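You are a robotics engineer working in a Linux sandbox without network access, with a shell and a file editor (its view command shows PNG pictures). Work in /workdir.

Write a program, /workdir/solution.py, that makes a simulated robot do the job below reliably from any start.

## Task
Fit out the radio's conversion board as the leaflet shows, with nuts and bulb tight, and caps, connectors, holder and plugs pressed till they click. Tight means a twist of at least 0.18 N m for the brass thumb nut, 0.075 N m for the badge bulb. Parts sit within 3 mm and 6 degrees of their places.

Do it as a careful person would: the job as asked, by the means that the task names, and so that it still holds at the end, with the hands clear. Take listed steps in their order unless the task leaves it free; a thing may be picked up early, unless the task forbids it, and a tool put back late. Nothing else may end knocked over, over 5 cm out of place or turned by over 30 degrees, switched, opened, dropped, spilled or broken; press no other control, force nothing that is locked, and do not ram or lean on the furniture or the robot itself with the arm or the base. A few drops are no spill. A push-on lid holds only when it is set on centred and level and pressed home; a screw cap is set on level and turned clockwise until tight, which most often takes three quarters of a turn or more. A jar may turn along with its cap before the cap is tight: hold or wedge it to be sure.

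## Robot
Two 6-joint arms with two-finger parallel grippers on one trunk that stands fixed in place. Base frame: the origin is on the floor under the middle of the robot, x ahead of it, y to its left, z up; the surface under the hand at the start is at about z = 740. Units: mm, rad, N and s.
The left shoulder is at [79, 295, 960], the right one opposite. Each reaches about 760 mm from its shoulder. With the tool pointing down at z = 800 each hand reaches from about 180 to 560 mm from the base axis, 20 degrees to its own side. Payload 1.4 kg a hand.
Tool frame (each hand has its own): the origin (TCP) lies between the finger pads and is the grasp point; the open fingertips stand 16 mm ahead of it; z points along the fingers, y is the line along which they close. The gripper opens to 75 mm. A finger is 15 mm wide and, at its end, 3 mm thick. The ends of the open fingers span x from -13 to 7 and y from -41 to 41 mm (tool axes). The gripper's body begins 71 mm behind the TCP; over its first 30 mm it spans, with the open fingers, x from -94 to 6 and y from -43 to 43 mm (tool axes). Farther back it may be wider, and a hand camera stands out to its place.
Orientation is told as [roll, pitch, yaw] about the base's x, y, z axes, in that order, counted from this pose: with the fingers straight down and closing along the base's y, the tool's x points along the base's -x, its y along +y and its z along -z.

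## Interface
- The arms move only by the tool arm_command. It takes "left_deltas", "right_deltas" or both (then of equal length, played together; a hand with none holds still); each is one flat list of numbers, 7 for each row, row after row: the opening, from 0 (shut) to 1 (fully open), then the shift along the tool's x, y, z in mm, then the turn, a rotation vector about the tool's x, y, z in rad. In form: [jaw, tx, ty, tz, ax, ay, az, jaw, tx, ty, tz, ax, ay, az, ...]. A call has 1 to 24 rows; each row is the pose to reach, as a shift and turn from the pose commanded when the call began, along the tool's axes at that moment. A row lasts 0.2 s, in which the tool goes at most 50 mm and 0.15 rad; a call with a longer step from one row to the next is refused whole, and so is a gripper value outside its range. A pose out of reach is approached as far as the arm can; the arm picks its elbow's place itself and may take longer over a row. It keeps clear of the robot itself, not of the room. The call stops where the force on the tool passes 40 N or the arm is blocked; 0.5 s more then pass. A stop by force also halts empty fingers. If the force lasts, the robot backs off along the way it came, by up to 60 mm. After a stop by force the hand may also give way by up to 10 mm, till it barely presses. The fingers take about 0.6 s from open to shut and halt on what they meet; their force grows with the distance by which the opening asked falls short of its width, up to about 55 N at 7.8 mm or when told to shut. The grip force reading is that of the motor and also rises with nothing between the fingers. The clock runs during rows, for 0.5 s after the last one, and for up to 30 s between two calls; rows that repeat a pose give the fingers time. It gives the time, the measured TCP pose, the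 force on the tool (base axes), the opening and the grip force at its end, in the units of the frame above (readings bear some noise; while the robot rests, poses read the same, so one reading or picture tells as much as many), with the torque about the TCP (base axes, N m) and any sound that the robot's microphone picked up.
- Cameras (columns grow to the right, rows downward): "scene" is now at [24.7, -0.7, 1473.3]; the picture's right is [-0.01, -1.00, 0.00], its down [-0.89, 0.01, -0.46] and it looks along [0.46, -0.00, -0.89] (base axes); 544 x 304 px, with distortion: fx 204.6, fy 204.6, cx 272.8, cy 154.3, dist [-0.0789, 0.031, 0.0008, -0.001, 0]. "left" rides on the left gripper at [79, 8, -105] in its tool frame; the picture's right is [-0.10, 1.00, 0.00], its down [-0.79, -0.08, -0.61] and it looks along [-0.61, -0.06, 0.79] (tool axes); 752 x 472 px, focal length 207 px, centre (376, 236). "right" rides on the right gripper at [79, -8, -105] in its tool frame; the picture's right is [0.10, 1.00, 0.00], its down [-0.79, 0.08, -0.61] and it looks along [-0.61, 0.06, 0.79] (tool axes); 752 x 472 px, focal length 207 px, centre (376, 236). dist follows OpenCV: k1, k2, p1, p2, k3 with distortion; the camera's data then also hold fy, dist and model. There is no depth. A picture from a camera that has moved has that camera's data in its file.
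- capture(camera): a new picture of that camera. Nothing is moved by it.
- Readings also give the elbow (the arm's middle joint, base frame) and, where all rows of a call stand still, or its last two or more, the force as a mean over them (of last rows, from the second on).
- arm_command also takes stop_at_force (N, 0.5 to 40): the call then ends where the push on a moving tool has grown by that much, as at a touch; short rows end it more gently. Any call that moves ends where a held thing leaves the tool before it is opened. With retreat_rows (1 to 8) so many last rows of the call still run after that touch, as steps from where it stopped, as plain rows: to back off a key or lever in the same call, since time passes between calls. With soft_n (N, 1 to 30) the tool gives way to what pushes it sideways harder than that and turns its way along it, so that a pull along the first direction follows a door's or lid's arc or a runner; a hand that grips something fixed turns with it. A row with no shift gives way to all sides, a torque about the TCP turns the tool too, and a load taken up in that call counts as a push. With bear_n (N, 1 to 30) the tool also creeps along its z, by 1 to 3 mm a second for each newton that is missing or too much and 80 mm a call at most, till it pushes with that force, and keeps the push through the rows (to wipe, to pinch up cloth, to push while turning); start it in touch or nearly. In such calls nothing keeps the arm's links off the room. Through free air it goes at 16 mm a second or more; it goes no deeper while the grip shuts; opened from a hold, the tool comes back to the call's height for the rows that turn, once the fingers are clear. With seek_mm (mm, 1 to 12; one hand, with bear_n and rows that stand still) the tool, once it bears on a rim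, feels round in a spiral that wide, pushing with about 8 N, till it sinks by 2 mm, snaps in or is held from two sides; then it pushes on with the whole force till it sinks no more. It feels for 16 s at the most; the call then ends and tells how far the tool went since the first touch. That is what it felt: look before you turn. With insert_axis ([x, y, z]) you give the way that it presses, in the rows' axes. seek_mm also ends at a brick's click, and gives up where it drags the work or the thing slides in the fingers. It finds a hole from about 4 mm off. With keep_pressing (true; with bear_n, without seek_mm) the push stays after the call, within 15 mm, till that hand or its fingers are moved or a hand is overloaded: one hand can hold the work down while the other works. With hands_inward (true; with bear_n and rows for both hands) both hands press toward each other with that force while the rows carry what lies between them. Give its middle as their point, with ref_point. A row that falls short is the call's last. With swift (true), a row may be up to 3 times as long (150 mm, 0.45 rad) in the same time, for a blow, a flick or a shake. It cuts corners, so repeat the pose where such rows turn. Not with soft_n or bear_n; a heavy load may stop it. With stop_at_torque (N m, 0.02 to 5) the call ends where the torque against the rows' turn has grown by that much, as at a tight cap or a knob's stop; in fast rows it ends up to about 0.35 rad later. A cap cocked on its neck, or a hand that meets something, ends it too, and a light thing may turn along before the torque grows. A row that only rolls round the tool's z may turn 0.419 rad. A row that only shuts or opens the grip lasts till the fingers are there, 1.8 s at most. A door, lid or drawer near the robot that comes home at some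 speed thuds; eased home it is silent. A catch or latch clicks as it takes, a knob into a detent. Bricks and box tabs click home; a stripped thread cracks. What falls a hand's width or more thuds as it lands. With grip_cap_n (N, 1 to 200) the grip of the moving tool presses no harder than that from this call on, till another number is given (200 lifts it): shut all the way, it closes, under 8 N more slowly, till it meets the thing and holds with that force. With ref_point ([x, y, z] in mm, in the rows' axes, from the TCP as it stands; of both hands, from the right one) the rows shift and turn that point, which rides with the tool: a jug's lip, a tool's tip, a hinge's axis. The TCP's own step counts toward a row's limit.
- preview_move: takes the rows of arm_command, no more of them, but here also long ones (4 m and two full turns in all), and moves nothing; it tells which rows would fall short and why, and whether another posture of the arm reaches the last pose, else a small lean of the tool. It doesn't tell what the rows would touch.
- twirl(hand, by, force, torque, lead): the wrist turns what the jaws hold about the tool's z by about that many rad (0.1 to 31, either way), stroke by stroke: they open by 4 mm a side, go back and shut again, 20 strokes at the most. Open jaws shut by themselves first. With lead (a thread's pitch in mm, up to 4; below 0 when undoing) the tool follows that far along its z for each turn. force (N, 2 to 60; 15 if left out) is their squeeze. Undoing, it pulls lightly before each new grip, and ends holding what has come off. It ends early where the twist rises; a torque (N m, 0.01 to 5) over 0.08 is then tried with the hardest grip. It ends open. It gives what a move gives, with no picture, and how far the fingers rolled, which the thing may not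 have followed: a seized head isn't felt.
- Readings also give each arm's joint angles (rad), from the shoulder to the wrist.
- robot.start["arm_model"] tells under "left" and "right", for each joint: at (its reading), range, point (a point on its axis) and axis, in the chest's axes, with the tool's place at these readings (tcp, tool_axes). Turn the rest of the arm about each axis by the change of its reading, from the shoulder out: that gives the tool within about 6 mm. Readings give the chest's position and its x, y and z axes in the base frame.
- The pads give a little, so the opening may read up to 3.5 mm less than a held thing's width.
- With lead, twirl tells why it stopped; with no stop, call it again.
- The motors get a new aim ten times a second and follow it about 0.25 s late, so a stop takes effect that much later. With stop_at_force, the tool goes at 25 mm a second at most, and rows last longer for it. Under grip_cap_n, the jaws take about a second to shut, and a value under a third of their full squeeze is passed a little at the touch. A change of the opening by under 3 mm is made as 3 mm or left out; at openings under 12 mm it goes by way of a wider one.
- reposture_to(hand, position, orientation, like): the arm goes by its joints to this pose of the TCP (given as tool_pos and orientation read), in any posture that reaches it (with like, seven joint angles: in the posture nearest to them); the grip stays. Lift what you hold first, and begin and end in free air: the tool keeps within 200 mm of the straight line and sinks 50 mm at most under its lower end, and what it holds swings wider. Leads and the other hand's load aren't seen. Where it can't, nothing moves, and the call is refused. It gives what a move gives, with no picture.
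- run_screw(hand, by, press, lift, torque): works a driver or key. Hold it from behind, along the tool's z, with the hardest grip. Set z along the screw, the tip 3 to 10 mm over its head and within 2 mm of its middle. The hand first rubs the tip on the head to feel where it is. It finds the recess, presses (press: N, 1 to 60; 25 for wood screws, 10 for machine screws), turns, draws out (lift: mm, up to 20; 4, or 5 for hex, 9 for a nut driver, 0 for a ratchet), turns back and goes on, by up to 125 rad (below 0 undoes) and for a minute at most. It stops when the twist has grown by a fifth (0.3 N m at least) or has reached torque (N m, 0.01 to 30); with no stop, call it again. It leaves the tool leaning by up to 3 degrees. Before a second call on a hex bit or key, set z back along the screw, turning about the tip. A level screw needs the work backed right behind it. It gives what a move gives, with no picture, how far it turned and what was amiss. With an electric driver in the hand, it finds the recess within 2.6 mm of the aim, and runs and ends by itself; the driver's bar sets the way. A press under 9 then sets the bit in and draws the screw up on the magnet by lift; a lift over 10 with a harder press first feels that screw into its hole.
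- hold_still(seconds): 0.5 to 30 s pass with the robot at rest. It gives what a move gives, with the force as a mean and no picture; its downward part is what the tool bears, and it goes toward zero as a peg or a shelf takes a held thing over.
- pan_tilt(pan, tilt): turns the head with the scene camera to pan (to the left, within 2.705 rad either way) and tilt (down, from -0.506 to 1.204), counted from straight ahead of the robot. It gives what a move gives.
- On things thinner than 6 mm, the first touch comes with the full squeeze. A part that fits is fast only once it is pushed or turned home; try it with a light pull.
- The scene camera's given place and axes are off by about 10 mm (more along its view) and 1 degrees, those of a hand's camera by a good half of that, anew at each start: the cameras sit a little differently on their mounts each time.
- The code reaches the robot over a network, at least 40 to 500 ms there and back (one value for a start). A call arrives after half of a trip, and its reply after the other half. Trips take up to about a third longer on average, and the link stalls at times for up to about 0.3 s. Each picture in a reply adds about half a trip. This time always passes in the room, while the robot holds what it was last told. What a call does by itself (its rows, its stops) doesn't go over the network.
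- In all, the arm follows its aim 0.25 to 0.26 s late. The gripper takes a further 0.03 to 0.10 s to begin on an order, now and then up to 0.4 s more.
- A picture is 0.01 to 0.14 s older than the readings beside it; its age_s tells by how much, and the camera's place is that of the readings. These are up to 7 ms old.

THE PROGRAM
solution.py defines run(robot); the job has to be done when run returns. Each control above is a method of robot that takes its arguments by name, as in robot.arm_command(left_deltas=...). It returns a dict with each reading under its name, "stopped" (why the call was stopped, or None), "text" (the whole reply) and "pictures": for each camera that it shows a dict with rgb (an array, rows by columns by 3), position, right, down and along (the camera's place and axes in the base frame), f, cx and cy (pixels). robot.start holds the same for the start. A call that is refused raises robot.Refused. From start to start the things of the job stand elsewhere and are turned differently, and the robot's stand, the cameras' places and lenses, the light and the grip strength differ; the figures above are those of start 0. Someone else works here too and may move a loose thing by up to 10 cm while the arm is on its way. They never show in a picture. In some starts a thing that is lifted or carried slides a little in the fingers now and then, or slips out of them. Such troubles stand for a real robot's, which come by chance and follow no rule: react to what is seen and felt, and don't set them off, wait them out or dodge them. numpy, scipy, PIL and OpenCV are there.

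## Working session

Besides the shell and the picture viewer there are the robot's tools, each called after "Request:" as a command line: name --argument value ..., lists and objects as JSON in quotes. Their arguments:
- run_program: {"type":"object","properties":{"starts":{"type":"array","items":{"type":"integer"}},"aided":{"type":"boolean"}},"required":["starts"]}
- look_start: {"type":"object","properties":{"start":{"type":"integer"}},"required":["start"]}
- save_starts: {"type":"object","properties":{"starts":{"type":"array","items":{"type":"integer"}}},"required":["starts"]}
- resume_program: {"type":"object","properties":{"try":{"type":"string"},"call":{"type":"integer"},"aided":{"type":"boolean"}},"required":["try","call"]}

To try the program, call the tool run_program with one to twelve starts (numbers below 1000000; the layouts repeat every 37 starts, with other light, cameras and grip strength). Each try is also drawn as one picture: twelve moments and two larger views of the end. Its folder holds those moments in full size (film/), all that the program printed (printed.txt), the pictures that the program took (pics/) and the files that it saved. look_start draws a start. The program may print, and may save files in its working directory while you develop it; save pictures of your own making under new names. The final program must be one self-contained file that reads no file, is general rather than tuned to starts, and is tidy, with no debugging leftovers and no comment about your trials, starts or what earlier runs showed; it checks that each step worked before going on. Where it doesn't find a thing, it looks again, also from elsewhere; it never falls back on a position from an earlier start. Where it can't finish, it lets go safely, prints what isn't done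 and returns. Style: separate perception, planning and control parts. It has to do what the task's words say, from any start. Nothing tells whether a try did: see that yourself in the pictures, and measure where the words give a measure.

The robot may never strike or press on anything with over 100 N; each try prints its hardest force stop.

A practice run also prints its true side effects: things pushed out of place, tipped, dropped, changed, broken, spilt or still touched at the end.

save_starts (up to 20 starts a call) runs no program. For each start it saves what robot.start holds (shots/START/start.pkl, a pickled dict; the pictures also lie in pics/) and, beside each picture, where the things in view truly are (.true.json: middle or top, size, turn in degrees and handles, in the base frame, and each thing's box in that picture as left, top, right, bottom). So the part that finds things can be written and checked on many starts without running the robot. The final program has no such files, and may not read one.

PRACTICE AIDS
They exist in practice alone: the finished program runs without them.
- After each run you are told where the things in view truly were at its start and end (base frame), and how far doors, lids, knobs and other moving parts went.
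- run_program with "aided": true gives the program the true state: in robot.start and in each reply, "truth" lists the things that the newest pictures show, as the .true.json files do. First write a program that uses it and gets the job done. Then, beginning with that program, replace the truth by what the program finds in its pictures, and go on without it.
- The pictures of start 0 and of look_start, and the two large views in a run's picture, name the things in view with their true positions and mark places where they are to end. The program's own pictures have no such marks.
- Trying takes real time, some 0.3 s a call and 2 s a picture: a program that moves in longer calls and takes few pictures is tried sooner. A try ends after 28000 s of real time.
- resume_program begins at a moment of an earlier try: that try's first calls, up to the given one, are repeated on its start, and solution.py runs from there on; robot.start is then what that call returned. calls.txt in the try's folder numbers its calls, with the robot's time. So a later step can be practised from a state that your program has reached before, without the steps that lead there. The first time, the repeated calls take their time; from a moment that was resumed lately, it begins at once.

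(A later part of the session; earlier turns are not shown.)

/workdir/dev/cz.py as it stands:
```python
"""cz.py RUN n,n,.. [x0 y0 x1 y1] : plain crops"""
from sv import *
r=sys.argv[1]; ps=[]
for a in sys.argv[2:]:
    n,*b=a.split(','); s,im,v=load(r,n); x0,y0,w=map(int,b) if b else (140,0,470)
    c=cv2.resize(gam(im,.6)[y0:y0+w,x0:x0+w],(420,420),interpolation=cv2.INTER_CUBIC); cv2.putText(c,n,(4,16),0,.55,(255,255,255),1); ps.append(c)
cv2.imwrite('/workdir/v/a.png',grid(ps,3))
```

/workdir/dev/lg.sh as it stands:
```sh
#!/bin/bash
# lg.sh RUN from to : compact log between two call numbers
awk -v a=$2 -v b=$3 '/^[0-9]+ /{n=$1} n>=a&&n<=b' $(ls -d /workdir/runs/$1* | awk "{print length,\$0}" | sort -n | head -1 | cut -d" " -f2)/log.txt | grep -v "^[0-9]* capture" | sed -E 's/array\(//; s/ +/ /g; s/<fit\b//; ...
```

```bash
cd /workdir/dev && python cz.py 038_start119 901 914 917 920 925 938 && cd .. && dev/lg.sh 038_start119 973 1100 150 | grep -v "fit board" | head -170
```

```text
 fit lamp holder 115 0.63 1 [1.6 0.3 -1.5 0. -0.1 -0.1]
 fit lamp holder 116 0.63 1 [1.6 0.3 -1.5 0. -0.1 -0.1]
 fit lamp holder 116 0.63 1 [1.6 0.3 -1.5 0. -0.1 -0.1]
974 1778s r travel<lay<fetch 16 [476. -222.4 784.7] F [0.5 -0.1 0.6]  gap 25.0 57.0
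 fit lamp holder 114 0.78 4 [-0.1 -0.5 -0.4 0.6 0. 0.6]
976 1780s r glide<lay<fetch 3 [477. -222.3 767. ] F [-3.4 -1.6 1.4]  gap 24.8 56.8
977 1782s r glide<lay<fetch 3 [477.9 -224.3 763.2] F [-4.4 -1. 0.3]  gap 25.0 58.3
978 1783s r open<let_go<lay 1 [479.2 -224. 763. ] F [-4.05 -1.17 1.03]  gap 33.8 0.1
979 1785s r glide<withdraw<let_go 4 [479.5 -219.2 791.5] F [1. 0.6 -2.3]  gap 33.8 0.0
 fit lamp holder 135 0.74 1 [1.3 1.6 1.3 -0.1 -0.1 0.7]
981 1787s r travel<observe<inspect 4 [480.3 -304.4 794.1] F [0.4 -0.5 1.9]  gap 75.0 0.0
983 1790s r travel<observe<inspect 4 [478.1 -293.5 793.7] F [0.1 -0.3 2.5]  gap 75.0 0.1
 TROUBLE the lamp holder is not where it was
985 1791s r open<recover<do 1 [478. -293.5 793.6] F [-0.32 -0.25 1.27]  gap 75.0 0.1
986 1793s r glide<recover<do 3 [477.9 -294.2 807.1] F [2.9 0.4 -2. ]  gap 75.0 0.0
987 1798s r travel<observe<reclaim 22 [577.8 -45.4 826.7] F [0.6 -0.7 2.1]  gap 75.0 0.0
 fit lamp holder 99 0.16 4 [-1.3 1.4 -3.5 -0.2 -0.2 -0. ]
989 1802s r travel<observe<search 15 [466. -173.1 805.5] F [-1.2 -1.2 1.2]  gap 75.0 0.1
991 1807s r travel<observe<inspect 6 [481.1 -132.4 793.2] F [-0.3 -0.6 2.1]  gap 75.0 0.0
993 1810s r travel<observe<inspect 5 [500.6 -141.8 793.7] F [0.4 -0.3 2.2]  gap 75.0 0.2
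 LEG lamp holder [476. -220. 753.] right yaw 91 tilt 50 -> yaw -87 tilt -40 final lean -0.00 width 26
995 1813s r travel<pick<fetch 9 [475.9 -232.8 784.3] F [-3.5 1.7 1.7]  gap 40.0 0.1
 fit lamp holder 109 0.65 4 [-0.2 1. -0.1 1.2 0. 0. ]
997 1815s r glide<pick<fetch 2 [476.9 -231.2 772. ] F [-1. 0. 2.3]  gap 40.0 0.0
998 1817s r glide<pick<fetch 3 [475.6 -231.6 756.6] F [-0.1 -0.7 2.5]  gap 40.0 0.0
 fit lamp holder 57 0.45 3 [0.5 0.4 0.3 -0.4 -0. 0.4]
1000 1819s r close<pick<fetch 2 [475.3 -231. 756.5] F [-0.43 -0.46 2.59]  gap 24.8 56.0
1001 1820s r glide<rise<pick 3 [474.9 -230.4 779.2] F [2.8 -0.6 -2.4]  gap 24.8 56.1
 fit lamp holder 58 0.67 2 [0.1 -0.5 0.4 -0.2 -0. 0.6]
 fit lamp holder 58 0.67 1 [0.1 -0.5 0.5 -0. -0. 0.6]
 fit lamp holder 58 0.67 2 [0.1 -0.3 -0.9 -3.7 -0. 0.6]
1003 1825s r travel<come_over 14 [503.1 -147.5 832.8] F [-7.5 0.3 1.6]  gap 24.8 55.7
1004 1828s r travel<come_over 13 [579.9 -46.2 862.8] F [8.9 0.9 -1.8]  gap 24.8 55.9
 fit lamp holder 58 0.63 2 [-0.1 0. 2.3 -0.3 -0.2 0. ]
 fit lamp holder 58 0.63 1 [-0. 0.1 2.2 -0.2 -0.2 0. ]
 fit lamp holder 58 0.63 1 [0. -0.5 2.4 -1.8 -0.3 0.1]
1006 1830s r glide<come_over 4 [585.2 -38.2 825.9] F [-0.9 -0.6 0.6]  gap 24.8 56.3
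 at [1.6 -0.4 27.9 -0.2 -0.3 -0. ]
 fit amplifier 515 0.66 3 [-0.6 -0.1 -0. -0.1 0. 0. ]
 fit lamp holder 57 0.80 2 [-0.2 -0.2 3.4 0.5 -0.3 0. ]
 seen [0.1 1.8 30. -0.5 -0.8 0. ] slid [0.5 0.7 0.4] sd [0.3 0.8] 
1008 1833s r glide 4 [588.3 -39.2 811.3] F [0.3 -0.1 0.7]  gap 24.8 55.5
 at [-0.5 -0.7 15.2 -0.2 -0.2 -0. ]
 fit amplifier 436 0.65 2 [0. 0.1 0.4 0. 0.1 -0.1]
 fit lamp holder 55 0.77 1 [-0.1 -0.1 2.6 0.2 -0.1 0. ]
 seen [-0.8 0.2 15.5 -0.3 -0.4 -0. ] slid [0.8 0.6 0.6] sd [0.2 0.7] 
1010 1835s r glide 3 [589.9 -39.7 804.8] F [-7.7 -0.3 1.3]  gap 24.8 56.1
 at [-0.4 -1.3 9.1 -0.1 -0.3 0. ]
1011 1837s r press 4 [589.7 -40.3 802. ] F [-2.96 -0.29 6.47]  gap 24.8 55.8
 at [-1.3 -0.7 7.1 0.3 0.3 -0. ]
1012 1838s r press 4 [589.1 -40.8 797.5] F [0.67 1. 7.88]  gap 24.8 56.3
 at [-2.3 -0.4 2.8 0.3 0.7 0. ]
1013 1840s r press 4 [588. -40.9 795.1] F [6.46 1.66 10.91]  gap 24.8 56.1
 at [-2.9 0.5 1. 0.3 0.9 0. ]
1014 1842s r press 4 [588. -41.9 793.6] F [-2.56 1.23 14.31]  gap 24.8 55.8
 at [-3.1 1. 0.4 0.5 1. 0. ]
1015 1843s r press 4 [587.9 -41.9 788.7] F [1.11 2.78 16.87]  gap 24.8 56.4 heard: snap
 at [-4.4 0.9 -4.1 0.5 1.9 -0. ]
1016 1845s r press 6 [590.1 -39.6 795.5] F [-4.9 0.9 2. ]  gap 24.8 56.8
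 at [-0.3 -1.8 0.1 -0.2 0.3 -0. ]
1017 1846s r open<let_go 1 [589.9 -42.1 791.7] F [2.72 1.03 -0.06]  gap 33.8 0.0
1018 1848s r glide<withdraw<let_go 4 [592.2 -53.8 815.8] F [10.8 1.8 -2.9]  gap 33.8 0.1
 fit lamp holder 54 0.65 2 [0.2 -0. 3.3 0.4 -0.4 0. ]
 fit lamp holder 54 0.65 2 [0.2 -0. 3.3 0.4 -0.4 0. ]
 RESTS [0.19 -0.39 2.24 -0.37 -0.29 0. ] 
CHECKPOINT 1019
STEP fit 19 bulb
1020 1853s r park<travel<observe 17 [288.5 -495.7 1003.8] F [2.8 -1.7 1.5]  gap 74.8 0.1
1021 1856s l travel<observe<inspect 10 [504.9 376.6 792.3] F [-2.1 -0.5 0.9]  gap 74.8 0.1
 LEG bulb [502. 303. 751.] left yaw 74 tilt -0 -> yaw -105 tilt -0 [372. 222. 751.] width 22.4
1023 1860s l travel<pick<fetch 5 [508.5 308.2 786.9] F [-1.9 -0.1 0.2]  gap 36.7 0.0
 fit bulb 94 0.92 1 [0.2 0.3 0.3 0.4 -0.2 -0.9]
1025 1862s l glide<pick<fetch 2 [509.1 307.9 771.9] F [1. -0.8 1. ]  gap 36.7 0.0
1026 1863s l glide<pick<fetch 3 [508.9 307.7 757. ] F [-5.8 -1.6 1.2]  gap 36.7 0.1
 fit bulb 108 0.87 1 [0.1 -0.4 0. 0.3 -0.1 -0.4]
1028 1866s l close<pick<fetch 2 [509.6 307.8 756.3] F [-0.65 -0.15 1.13]  gap 20.7 17.0
1029 1868s l glide<rise<pick 3 [510.3 307.1 778.7] F [7.7 0.9 -3. ]  gap 20.7 16.4
 fit bulb 86 0.62 1 [0. 0.2 -1.6 0. -0. -0. ]
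 fit bulb 86 0.62 0 [0. 0.3 -1.8 0.2 -0.1 -0. ]
 fit bulb 86 0.62 0 [0.1 0.3 -1.9 0.4 -0.1 -0.1]
1031 1872s l travel<lay<fetch 14 [413.1 231.8 805.2] F [4.5 0.1 -2. ]  gap 20.7 16.6
1032 1876s l travel<lay<fetch 14 [360.9 184.5 776.5] F [-1.7 1.6 2.5]  gap 20.7 16.6
 fit bulb 84 0.81 1 [-0.2 -0.8 -1.3 -0.1 0. 0.2]
1034 1878s l glide<lay<fetch 3 [359.2 181.9 760. ] F [-2.5 1.1 1.2]  gap 20.7 16.7
1035 1879s l glide<lay<fetch 3 [360.2 183. 755.6] F [-1.1 0.1 1.2]  gap 20.7 16.5
1036 1880s l open<let_go<lay 1 [360.8 183. 754.9] F [-2.47 1.04 1.33]  gap 29.6 0.0
1037 1882s l glide<withdraw<let_go 4 [361.1 183. 784.6] F [-0.3 0.2 -2.7]  gap 29.6 0.0
 fit bulb 94 0.95 1 [-0.8 -2.2 -0.6 0.4 -0.1 -0.3]
 LEG bulb [364. 193. 751.] right yaw 75 tilt 45 -> yaw -87 tilt -45 final lean -0.00 width 22.4
1039 1888s l park<travel<pick 22 [294.9 472.9 998.8] F [-0.1 -0.3 -2.6]  gap 74.6 0.1
1040 1891s r travel<pick<fetch 12 [514. -130.2 908.9] F [-5.9 -2. -0.8]  gap 36.7 0.2
1041 1894s r travel<pick<fetch 11 [346.9 193.2 806.3] F [-0.1 1.2 2.2]  gap 36.7 0.0
 fit bulb 116 0.88 1 [0.2 -1.4 -0.6 -0.3 0.1 -0.9]
1043 1896s r glide<pick<fetch 3 [350.9 191.8 789.4] F [-3.3 -3.5 1.8]  gap 36.7 0.0
1044 1897s r glide<pick<fetch 3 [354.6 193.6 776.3] F [-0.2 0.2 2.5]  gap 36.7 0.1
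 fit bulb 114 0.53 18 [-0.1 4.8 -1. 0.2 -0.1 0.3]
1046 1900s r settle<pick<fetch 4 [352. 195.1 775.6] F [-2.2 -4. 3.7]  gap 36.7 0.1
1047 1902s r close<pick<fetch 2 [352.8 196.8 776. ] F [-1.39 -3.11 3.63]  gap 20.8 16.3
1048 1904s r glide<rise<pick 3 [354.2 195.8 796.1] F [1.2 2. -3.2]  gap 20.8 17.3
 fit bulb 85 0.69 8 [1.5 6.6 -0.9 -1.8 0.5 -0.3]
 fit bulb 94 0.59 9 [1.6 6.6 -1.1 -2.5 0.7 -0.2]
 fit bulb 86 0.70 4 [1.4 5.8 -1.4 -4.4 1.2 -0.2]
1050 1908s r travel<come_over 15 [469. 93.9 916.6] F [-7.9 -4.6 -0.8]  gap 20.8 16.7
1051 1912s r travel<come_over 14 [585.9 -46.9 872.4] F [-1.1 -0.7 1.9]  gap 20.8 17.3
 at [-0.5 1.1 43.6 -0.5 0.6 0. ]
 fit bulb 82 0.88 1 [0. 0.2 -1.1 0.6 -0.3 0. ]
1053 1914s r glide<come_over 3 [586.2 -40. 862.1] F [-1.3 -1. 1.3]  gap 20.8 16.3
 at [-0.9 -0.7 31.1 -0.3 0.1 -0. ]
 fit amplifier 497 0.65 1 [0. -0.2 0.1 -0.2 0. 0.2]
 fit lamp holder 28 0.76 7 [-0.9 -0.5 2.3 0.1 -0.1 -0.1]
 fit bulb 96 0.91 1 [0.1 0.4 -1.7 0.4 -0.2 0. ]
 seen [0.7 0.2 31.1 -0.3 -0.3 0. ] slid [2.9 1.1 2.6] sd [0.3 0.4] 
1055 1916s r glide 3 [587.7 -42.3 852.2] F [0. 0. 1.7]  gap 20.8 17.0
 at [0.6 -0.2 21.3 0.2 -0.1 0. ]
 fit amplifier 506 0.68 1 [-0.2 0.1 -0.4 -0.2 0.1 0.2]
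 fit lamp holder 21 0.35 1 [-0.3 -0.2 0.9 0.2 -0.2 -0. ]
 fit lamp holder 24 0.56 6 [-2.4 -0.7 0.4 -0.1 -0.1 -0. ]
 fit bulb 98 0.87 1 [0.1 0.2 -1.4 0.3 -0.2 -0. ]
 seen [1.4 -1.9 21.5 0.2 -0.3 0. ] slid [3. 1.2 2.8] sd [0.3 0.6] 
1057 1919s r settle 4 [584.6 -43.3 850. ] F [5.1 1. 0. ]  gap 20.8 17.0
 at [1. 1.1 19.4 0.6 -0.5 -0. ]
1058 1920s r settle 4 [585.3 -43.1 851.7] F [3.7 0.1 -0.8]  gap 20.8 16.3
 at [0.1 -0.4 20.9 -0.1 -0.1 -0. ]
1059 1922s r glide 4 [586.8 -42.7 844.9] F [-5.6 -0.4 1.5]  gap 20.8 16.9
 at [1.6 -2.2 14.1 -0.6 -0.7 0. ]
 MISSED [0.4 0.07] next [-0.5 0. ]
1060 1924s r glide 4 [584.4 -43.4 853.6] F [0.2 0.2 -1.8]  gap 20.8 16.7
 at [0.5 0.9 23.2 0.3 -0.2 0. ]
1061 1925s r glide 2 [584.5 -43.5 853. ] F [-0.2 0.7 -0.6]  gap 20.8 16.3
 at [0.5 0.7 22.5 0.3 -0.2 0. ]
 fit amplifier 506 0.69 1 [-0.1 0. -0.2 -0.2 0. 0.1]
 fit lamp holder 30 0.63 3 [-1.8 0.1 0.1 -0.1 0. -0. ]
 fit bulb 100 0.81 1 [0.1 0.2 -1.1 0.3 -0.1 -0. ]
 seen [0.6 -0.4 21.9 0.4 -0.3 -0. ] slid [3.1 1.2 2.9] sd [0.3 0.5] 
1063 1927s r settle 4 [582.9 -44.5 850.8] F [8. 0.9 -0.3]  gap 20.8 16.9
 at [-0.2 0.9 19.8 -0. -0. 0. ]
1064 1929s r glide 4 [585.5 -43.4 846.1] F [-3.1 0.2 2.5]  gap 20.8 16.3
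 at [1.3 -2.5 14.9 -0.9 -0.5 -0. ]
 MISSED [-0.91 -0.23] next [0.5 0. ]
1065 1930s r glide 4 [585. -44.6 854. ] F [-0.8 -0.4 -2.5]  gap 20.8 16.3
 at [0.2 -1.3 23.1 -0.3 -0.1 -0. ]
1066 1932s r glide 2 [584.3 -45. 851.5] F [5.1 -0.4 -0.1]  gap 20.8 17.0
 at [-0.1 -0.4 20.7 -0.1 -0.1 0. ]
 fit amplifier 511 0.71 1 [-0.1 -0.1 0. -0.2 0.1 0.1]
 fit lamp holder 26 0.80 5 [-0.6 -0.7 1.5 -0.1 -0.1 -0.1]
 fit bulb 98 0.84 0 [0.1 0.1 -1.3 0.1 -0.1 -0. ]
 seen [0.1 -1. 20.2 -0. -0.1 0. ] slid [3. 1.3 2.9] sd [0.3 0.4] 
1068 1934s r glide 4 [585.9 -44.1 846.4] F [1.7 1.2 2.1]  gap 20.8 17.0
 at [1.3 -3.4 15. -0.9 -0.6 0. ]
 MISSED [1.05 0.17] next [-0.5 1.5]
1069 1936s r glide 4 [583.3 -42.2 854.6] F [-0.8 0.4 -1.5]  gap 20.8 17.0
 at [0.7 -1.2 23.4 -0.3 0.2 0. ]
1070 1937s r glide 2 [584.7 -43.3 855.1] F [-6.5 -1.4 0.9]  gap 20.8 16.5
 at [1.2 -2. 23.9 -0.5 0. -0. ]
 fit amplifier 506 0.69 1 [-0.2 0.1 -0.3 -0.1 0.1 0.1]
 fit bulb 98 0.86 0 [0.1 0.2 -1.4 0.1 -0.1 0. ]
 seen [0.1 -2.5 24. -0.5 -0. -0. ] slid [3. 1.4 3. ] sd [0.3 0.5] 
1072 1939s r settle 4 [581.3 -42.9 850.4] F [8.1 0.8 -0.3]  gap 20.8 16.4
 at [-0.1 0.7 19.5 -0.1 0. -0. ]
1073 1941s r settle 4 [583.6 -42.8 853.6] F [-1.2 0. 0.9]  gap 20.8 16.7
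 at [-0.2 -1.4 22.8 0. 0.3 -0. ]
1074 1942s r settle 4 [581.6 -42.9 850.4] F [6.4 0.6 -0.9]  gap 20.8 17.0
 at [0.2 0.5 19.7 0.1 0. 0. ]
1075 1944s r settle 4 [581.6 -42.4 850.6] F [7.3 0.1 0.1]  gap 20.8 16.7
 at [0.3 0.2 19.9 -0.1 0. 0. ]
1076 1946s r glide 4 [584.4 -41.1 846.2] F [-6.6 -1.6 1.1]  gap 20.8 16.6
 at [2.5 -3.1 15.4 -0.7 -0.7 -0. ]
 MISSED [-0.16 0.26] next [0. -2.]
1077 1947s r glide 4 [583.1 -45.7 853.1] F [-1.2 0. -1.6]  gap 20.8 16.6
 at [-0.3 0. 22.8 0.3 -0.4 0. ]
```

View /workdir/v/a.png

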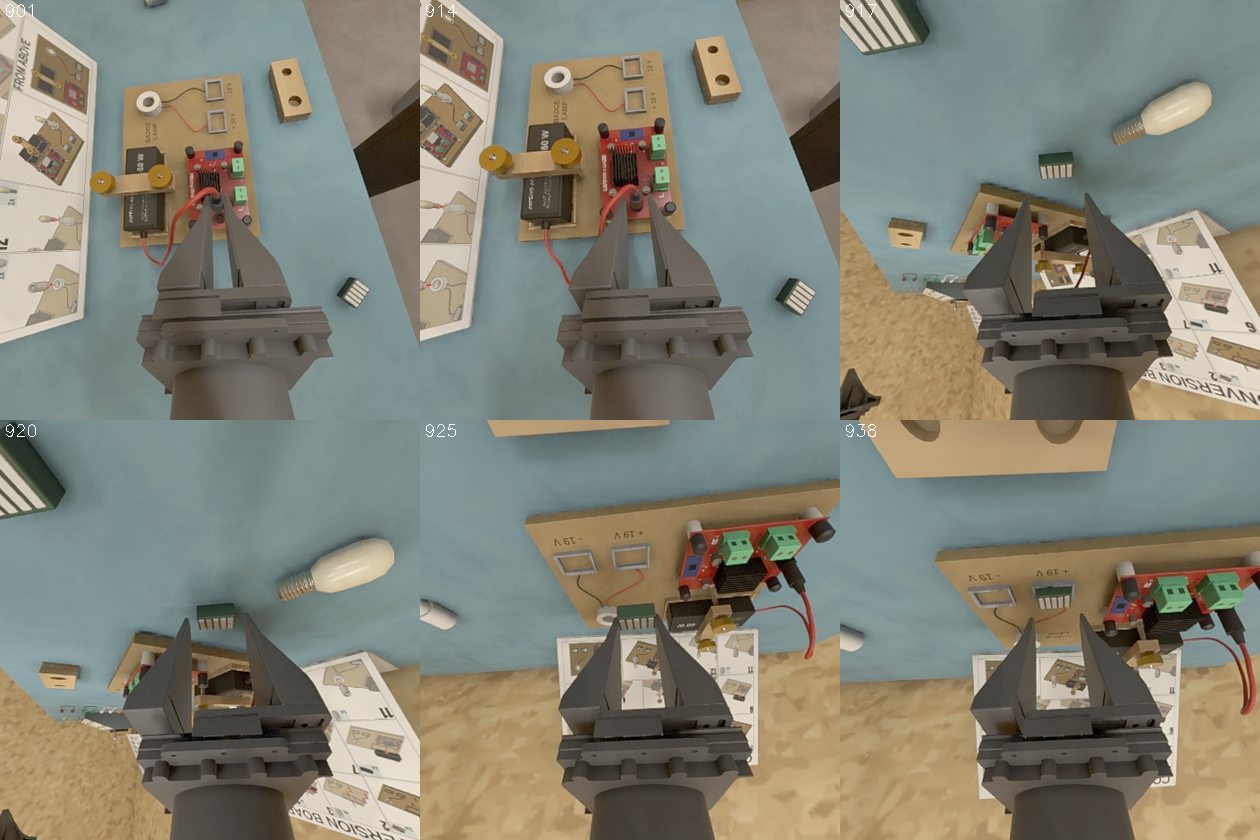

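```bash
cd /workdir && dev/lg.sh 038_start119 1086 1162 150 | grep -v "fit board" | head -150; cat runs/038_start119/printed.txt | tail; ls runs/038_start119/st | grep jpg | sort -n | awk -F. '$1>1005&&$1<1200{printf $1" "}'
```

```text
1086 1960s r settle 4 [582.9 -42.7 854.1] F [-5.2 -1.9 -0.1]  gap 20.8 16.7
 at [1.7 -0.8 23.2 -0.3 -0. -0. ]
1087 1961s r settle 4 [581.4 -43.4 850.3] F [3.6 0.3 0.4]  gap 20.8 16.4
 at [1.2 1.1 19.5 0.1 0.1 -0. ]
1088 1963s r settle 4 [582.7 -43.2 852.7] F [-3.1 -0.9 -0.2]  gap 20.8 16.1
 at [1.7 -0.3 21.8 -0.2 -0. 0. ]
1089 1965s r glide 4 [585.4 -41.7 844.6] F [-5.2 -1. 1. ]  gap 20.8 16.3
 at [4.2 -3.8 13.6 -1. -0.9 0. ]
 MISSED [0.26 1.76] next [-2. 0.5]
1090 1966s r glide 4 [581.3 -44.7 853.8] F [8.3 1.1 -1.4]  gap 20.8 16.2
 at [1.2 1.3 23.2 0.1 -0.4 0. ]
 TROUBLE the bulb does not go in
1091 1968s r glide<rise<recover 5 [582. -44.6 877. ] F [9. 1.3 -1.7]  gap 20.8 16.7
1092 1972s r travel<lay<recover 13 [477.1 -112.9 848.6] F [0.2 -0.2 -1.6]  gap 20.8 16.3
1093 1975s r travel<lay<recover 12 [379.2 -188.2 793.2] F [0.5 -0.2 2.2]  gap 20.8 16.1
 fit bulb 102 0.47 2 [0.1 0.2 0.1 -0.4 0.2 0. ]
 fit bulb 102 0.54 0 [-0.1 -0.2 0.6 -0.3 0.2 0. ]
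 fit bulb 104 0.72 2 [-0.2 -0.3 2.7 6.3 -3.7 0. ]
 SLID
1095 1977s r glide<lay<recover 4 [377.5 -191.9 772.1] F [-0.4 0.5 2.5]  gap 20.8 16.5
1096 1979s r glide<lay<recover 3 [376.9 -190.4 768.4] F [-1.6 -0.5 4.3]  gap 20.8 16.5
1097 1980s r open<let_go<lay 1 [377.9 -190.5 768.9] F [-2.12 -0.4 1.88]  gap 29.8 0.1
1098 1982s r glide<withdraw<let_go 4 [374.1 -202.1 794.7] F [2.5 0.8 -1.6]  gap 29.8 0.1
 fit bulb 114 0.73 1 [-0.4 1.9 -0.7 0. 0.1 1.6]
1100 1983s r open<recover<do 1 [373.9 -202.6 794.5] F [0.79 0.78 -1.48]  gap 36.8 0.1
1101 1985s r glide<recover<do 4 [373. -202.6 813.2] F [0.5 1.3 -3.2]  gap 36.8 0.0
1102 1988s r travel<observe<inspect 9 [405.2 -89.8 796. ] F [0.2 -0.7 2.5]  gap 74.8 0.2
1104 1991s r travel<observe<inspect 7 [439.9 -121.9 797.2] F [0.9 -0.6 1.9]  gap 74.8 0.1
 LEG bulb [384. -180. 751.] right yaw 60 tilt 45 -> yaw -88 tilt -45 final lean -0.00 width 22.4
1106 1996s r travel<pick<fetch 8 [375. -191.8 796.4] F [-1.8 -0.1 2.5]  gap 36.8 0.1
 fit bulb 118 0.93 1 [-0.1 -0.6 -0. -0.3 0.2 -0.2]
1108 1998s r glide<pick<fetch 3 [375.2 -190.3 782.6] F [-0.2 0. 2. ]  gap 36.8 0.1
1109 1999s r glide<pick<fetch 3 [375.3 -190.9 768.6] F [-2.2 -1. 3.7]  gap 36.8 0.2
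 fit bulb 108 0.54 5 [1.4 2.1 -0.4 -0.2 0.1 0.5]
1111 2001s r settle<pick<fetch 4 [376.3 -190.2 768. ] F [-5.5 -2. 9.3]  gap 36.7 0.0
1112 2003s r settle<pick<fetch 4 [375.9 -189.8 769.1] F [-0.3 -0.7 2.6]  gap 36.8 0.0
1113 2004s r settle<pick<fetch 4 [376. -191.4 768.8] F [-2.6 -0.7 3.6]  gap 36.8 0.0
1114 2007s r close<pick<fetch 2 [377.5 -191.4 768.9] F [-0.34 0.1 0.68]  gap 20.7 16.0
1115 2008s r glide<rise<pick 3 [378.3 -190.6 792.2] F [0.6 0. -2.6]  gap 20.7 16.1
 fit bulb 96 0.66 0 [0.5 0.9 -0.1 -0.2 0.1 0. ]
 fit bulb 94 0.66 0 [0.4 0.7 -0.1 -0.2 0.1 0. ]
 fit bulb 103 0.71 2 [-0.4 -0.8 2.8 7.1 -4.1 -0. ]
1117 2012s r travel<come_over 12 [480.9 -109.6 847.7] F [-5.8 -0.5 0.3]  gap 20.7 16.0
1118 2015s r travel<come_over 12 [579.7 -47.5 871.2] F [-8.1 -1.1 -0.4]  gap 20.7 16.5
 at [-0.8 -0.6 41.5 -0.6 0.5 -0. ]
 fit bulb 94 0.91 3 [-0.1 0.3 -0.3 -0.3 0.1 -0. ]
1120 2017s r glide<come_over 2 [580.2 -46.9 862.1] F [2.8 0. 1.6]  gap 20.7 16.0
 at [-2.6 0.2 31. 0.2 0.6 0. ]
 fit amplifier 479 0.65 1 [-0.2 0.1 -0.3 -0.2 0.1 0.1]
 fit lamp holder 32 0.52 4 [-0.5 0.8 -1.8 -0.3 -0.2 0. ]
 fit bulb 96 0.84 1 [-0.1 0.2 -0.4 -0.1 0.2 -0. ]
 seen [-3.4 0.5 30.9 0.4 0.5 0. ] slid [1.6 1. 0.5] sd [0.3 0.4] 
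1122 2019s r glide 3 [580.8 -45. 854. ] F [-0.6 0.1 2.3]  gap 20.7 16.3
 at [-0.9 -0.8 22.8 0.1 -0.1 -0. ]
 fit amplifier 492 0.67 1 [-0.1 -0. -0.1 -0.2 0.1 0. ]
 fit lamp holder 23 0.23 1 [-0.2 -0. -0. -0.1 -0. -0. ]
 fit lamp holder 24 0.08 0 [-0.5 -0.1 0. 0. 0. -0. ]
 fit bulb 96 0.75 0 [-0. 0.1 -0. -0.1 0. 0. ]
 seen [-1.1 -0.6 22.8 0.1 -0.1 -0. ] slid [1.6 1.1 0.5] sd [0.3 0.4] 
1124 2022s r settle 4 [580.7 -45.3 850.7] F [-7.2 -0.9 0.8]  gap 20.7 16.3
 at [-1.1 -0.5 19.5 0.2 -0.1 -0. ]
1125 2023s r settle 4 [579.8 -45. 850.3] F [2.8 0.1 -0.8]  gap 20.7 16.1
 at [-0.8 0.1 19. 0.2 -0.2 0. ]
1126 2025s r settle 4 [581.3 -44.7 854.4] F [-2.4 -0.7 2.1]  gap 20.7 16.4
 at [-0.5 -1.5 23.2 -0.1 -0.1 0. ]
1127 2026s r settle 4 [580.6 -46.5 851.9] F [2.7 0.6 0.8]  gap 20.7 16.7
 at [-0.6 0.2 20.9 0.2 -0.1 -0. ]
1128 2028s r glide 4 [582.8 -45.2 846.1] F [-4.2 -0.1 2.7]  gap 20.7 16.4
 at [0.8 -3. 14.9 -0.7 -0.6 -0. ]
 MISSED [-0.13 -0.58] next [0. 0.5]
1129 2030s r glide 4 [580.1 -45. 853.4] F [1.1 -0.5 -2.2]  gap 20.7 16.6
 at [0.5 0. 22.5 0.1 -0.5 -0. ]
1130 2031s r glide 2 [580.4 -45.3 852.3] F [1.3 0.8 0.3]  gap 20.7 16.3
 at [0.7 -0. 21.5 0.2 -0.5 -0. ]
 fit amplifier 491 0.70 1 [-0.1 0.1 -0.2 -0.2 0. -0.1]
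 fit lamp holder 27 0.30 1 [-0.1 -0.3 0.6 0. 0. -0. ]
 fit lamp holder 30 0.42 1 [0.2 -1.1 0.3 -0.1 -0.1 -0. ]
 fit bulb 96 0.78 0 [-0. -0.1 0.3 -0.1 0. 0. ]
 seen [0.2 0.4 20.9 0.3 -0.5 0. ] slid [1.5 1. 0.4] sd [0.3 0.4] 
1132 2033s r glide 4 [581.4 -44. 847.1] F [0.2 0.9 2.8]  gap 20.7 16.4
 at [1.1 -1.9 15.6 -0.5 -0.8 -0. ]
 MISSED [-0.37 0.15] next [1. 0.5]
1133 2035s r glide 4 [582.3 -44.6 855.6] F [-2.4 -0.5 -0.8]  gap 20.7 16.4
 at [0.6 -2.2 24.3 -0.1 -0.5 -0. ]
1134 2036s r glide 2 [581.4 -44.6 853. ] F [-2.7 -1.2 0.1]  gap 20.7 16.1
 at [0.2 -1.3 21.8 0. -0.3 0. ]
 fit amplifier 491 0.69 1 [0. 0.3 -0.3 -0.2 0.1 0. ]
 fit lamp holder 21 0.20 1 [-0.2 -0.2 0.4 -0.1 -0. -0. ]
 fit lamp holder 21 0.29 1 [-0.7 -0.6 0.2 0.1 -0.1 -0. ]
 fit bulb 96 0.80 0 [-0. 0.1 -0.3 -0.1 0. 0. ]
 seen [-0. -0.7 21.6 0.2 -0.3 0. ] slid [1.6 1.1 0.4] sd [0.3 0.4] 
1136 2039s r glide 4 [583.5 -44.3 843.2] F [4.9 -0.4 0.1]  gap 20.7 15.8
 at [0.4 -4. 11.5 -0.9 -0.5 0. ]
1137 2040s r glide 3 [583.4 -44.4 838.8] F [-0.2 0.3 2.6]  gap 20.7 16.3
 at [0.4 -4. 7. -1. -0.5 -0. ]
 fit amplifier 522 0.71 1 [0. 0. 0. -0.2 0.1 -0.2]
 fit bulb 94 0.74 0 [-0. 0. -0.2 -0.2 0. -0. ]
 seen [0.5 -4.2 7.4 -1. -0.4 0. ] slid [1.5 1.1 0.4] sd [0.3 0.5] 
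1139 2042s r open<let_go 1 [583.2 -45. 836.4] F [-6.17 -0.59 1.1 ]  gap 28.7 0.0
1140 2044s r glide<withdraw<let_go 4 [584.6 -58.5 860.5] F [-4.9 0.1 -0.5]  gap 28.7 0.1
 fit bulb 110 0.83 24 [4. 2. -2.4 1.6 2.3 0.2]
1142 2048s r travel<observe<views_of 13 [561.7 -31.4 914.6] F [9.6 2.1 0.3]  gap 75.0 0.0
1143 2051s r travel<observe<views_of 12 [594.1 -17.2 926.6] F [-0.2 -0.9 -1. ]  gap 75.0 0.0
 fit bulb 139 0.76 26 [3.1 -4.2 4.7 -0.4 -0.4 0. ]
1145 2056s r travel<observe<views_of 17 [518.3 4.9 852.8] F [-5.2 -4.5 -0.2]  gap 75.0 0.0
 fit bulb 114 0.77 13 [3.8 -0.1 0.1 0. 0.3 0. ]
 TROUBLE the bulb is not in its place
1147 2058s r open<recover<do 1 [518.4 4.9 852.8] F [-3.81 -3.95 0.4 ]  gap 75.0 0.0
1148 2059s r glide<recover<do 1 [518.4 5. 853.3] F [-4. -3.9 -0.5]  gap 75.0 0.0
1149 2063s r travel<observe<reclaim 18 [509.9 -95. 811.9] F [3.8 1.7 0.3]  gap 75.0 0.0
1150 2068s r travel<observe<reclaim 18 [585.3 -139.4 819.4] F [-8. -1.6 0.5]  gap 75.0 0.1
1152 2074s r travel<observe<search 22 [589.5 -68.1 857.7] F [9.1 -3.4 -1.5]  gap 74.4 0.1
1154 2078s r travel<observe<search 7 [511.1 -23.2 923.2] F [-2.2 -1.7 -1.4]  gap 75.0 0.2
1156 2081s r travel<observe<search 5 [593.9 -11.7 917.7] F [-6.8 -2. -0.3]  gap 75.0 0.0
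1158 2086s r travel<observe<search 13 [582.2 -127.6 872.5] F [-7.8 -0.1 0.4]  gap 75.0 0.1
1159 2089s r travel<observe<search 12 [591.7 -245.2 846.4] F [-2.7 0.9 0.5]  gap 75.0 0.0
1161 2092s r travel<observe<search 6 [534.2 -67.7 868.3] F [2.3 0.4 -2.3]  gap 75.0 0.1
FAILED 19 no bulb is to be found
1007 1009 1019 1022 1024 1027 1030 1033 1038 1042 1045 1049 1052 1054 1056 1062 1067 1071 1079 1084 1094 1099 1103 1105 1107 1110 1116 1119 1121 1123 1131 1135 1138 1141 1144 1146 1151 1153 1155 1157 1160 1162 1164 1166 1168 1172 1176 1180 1182 1184 1186 1192 1194 1196 1198 
```

```bash
cd /workdir/dev && python cz.py 038_start119 1009,280,120,200 1019,280,100,200 1056,280,120,200 1123,280,120,200 1141,260,60,240 1144 1146 1151 1153 && cat ../runs/038_start119/calls.txt | sed -n '1149,1152p' | cut -c1-300
```

```text
1149 2063.2 s arm_command
1150 2067.6 s arm_command
1151 2067.9 s capture
1152 2073.6 s arm_command
```

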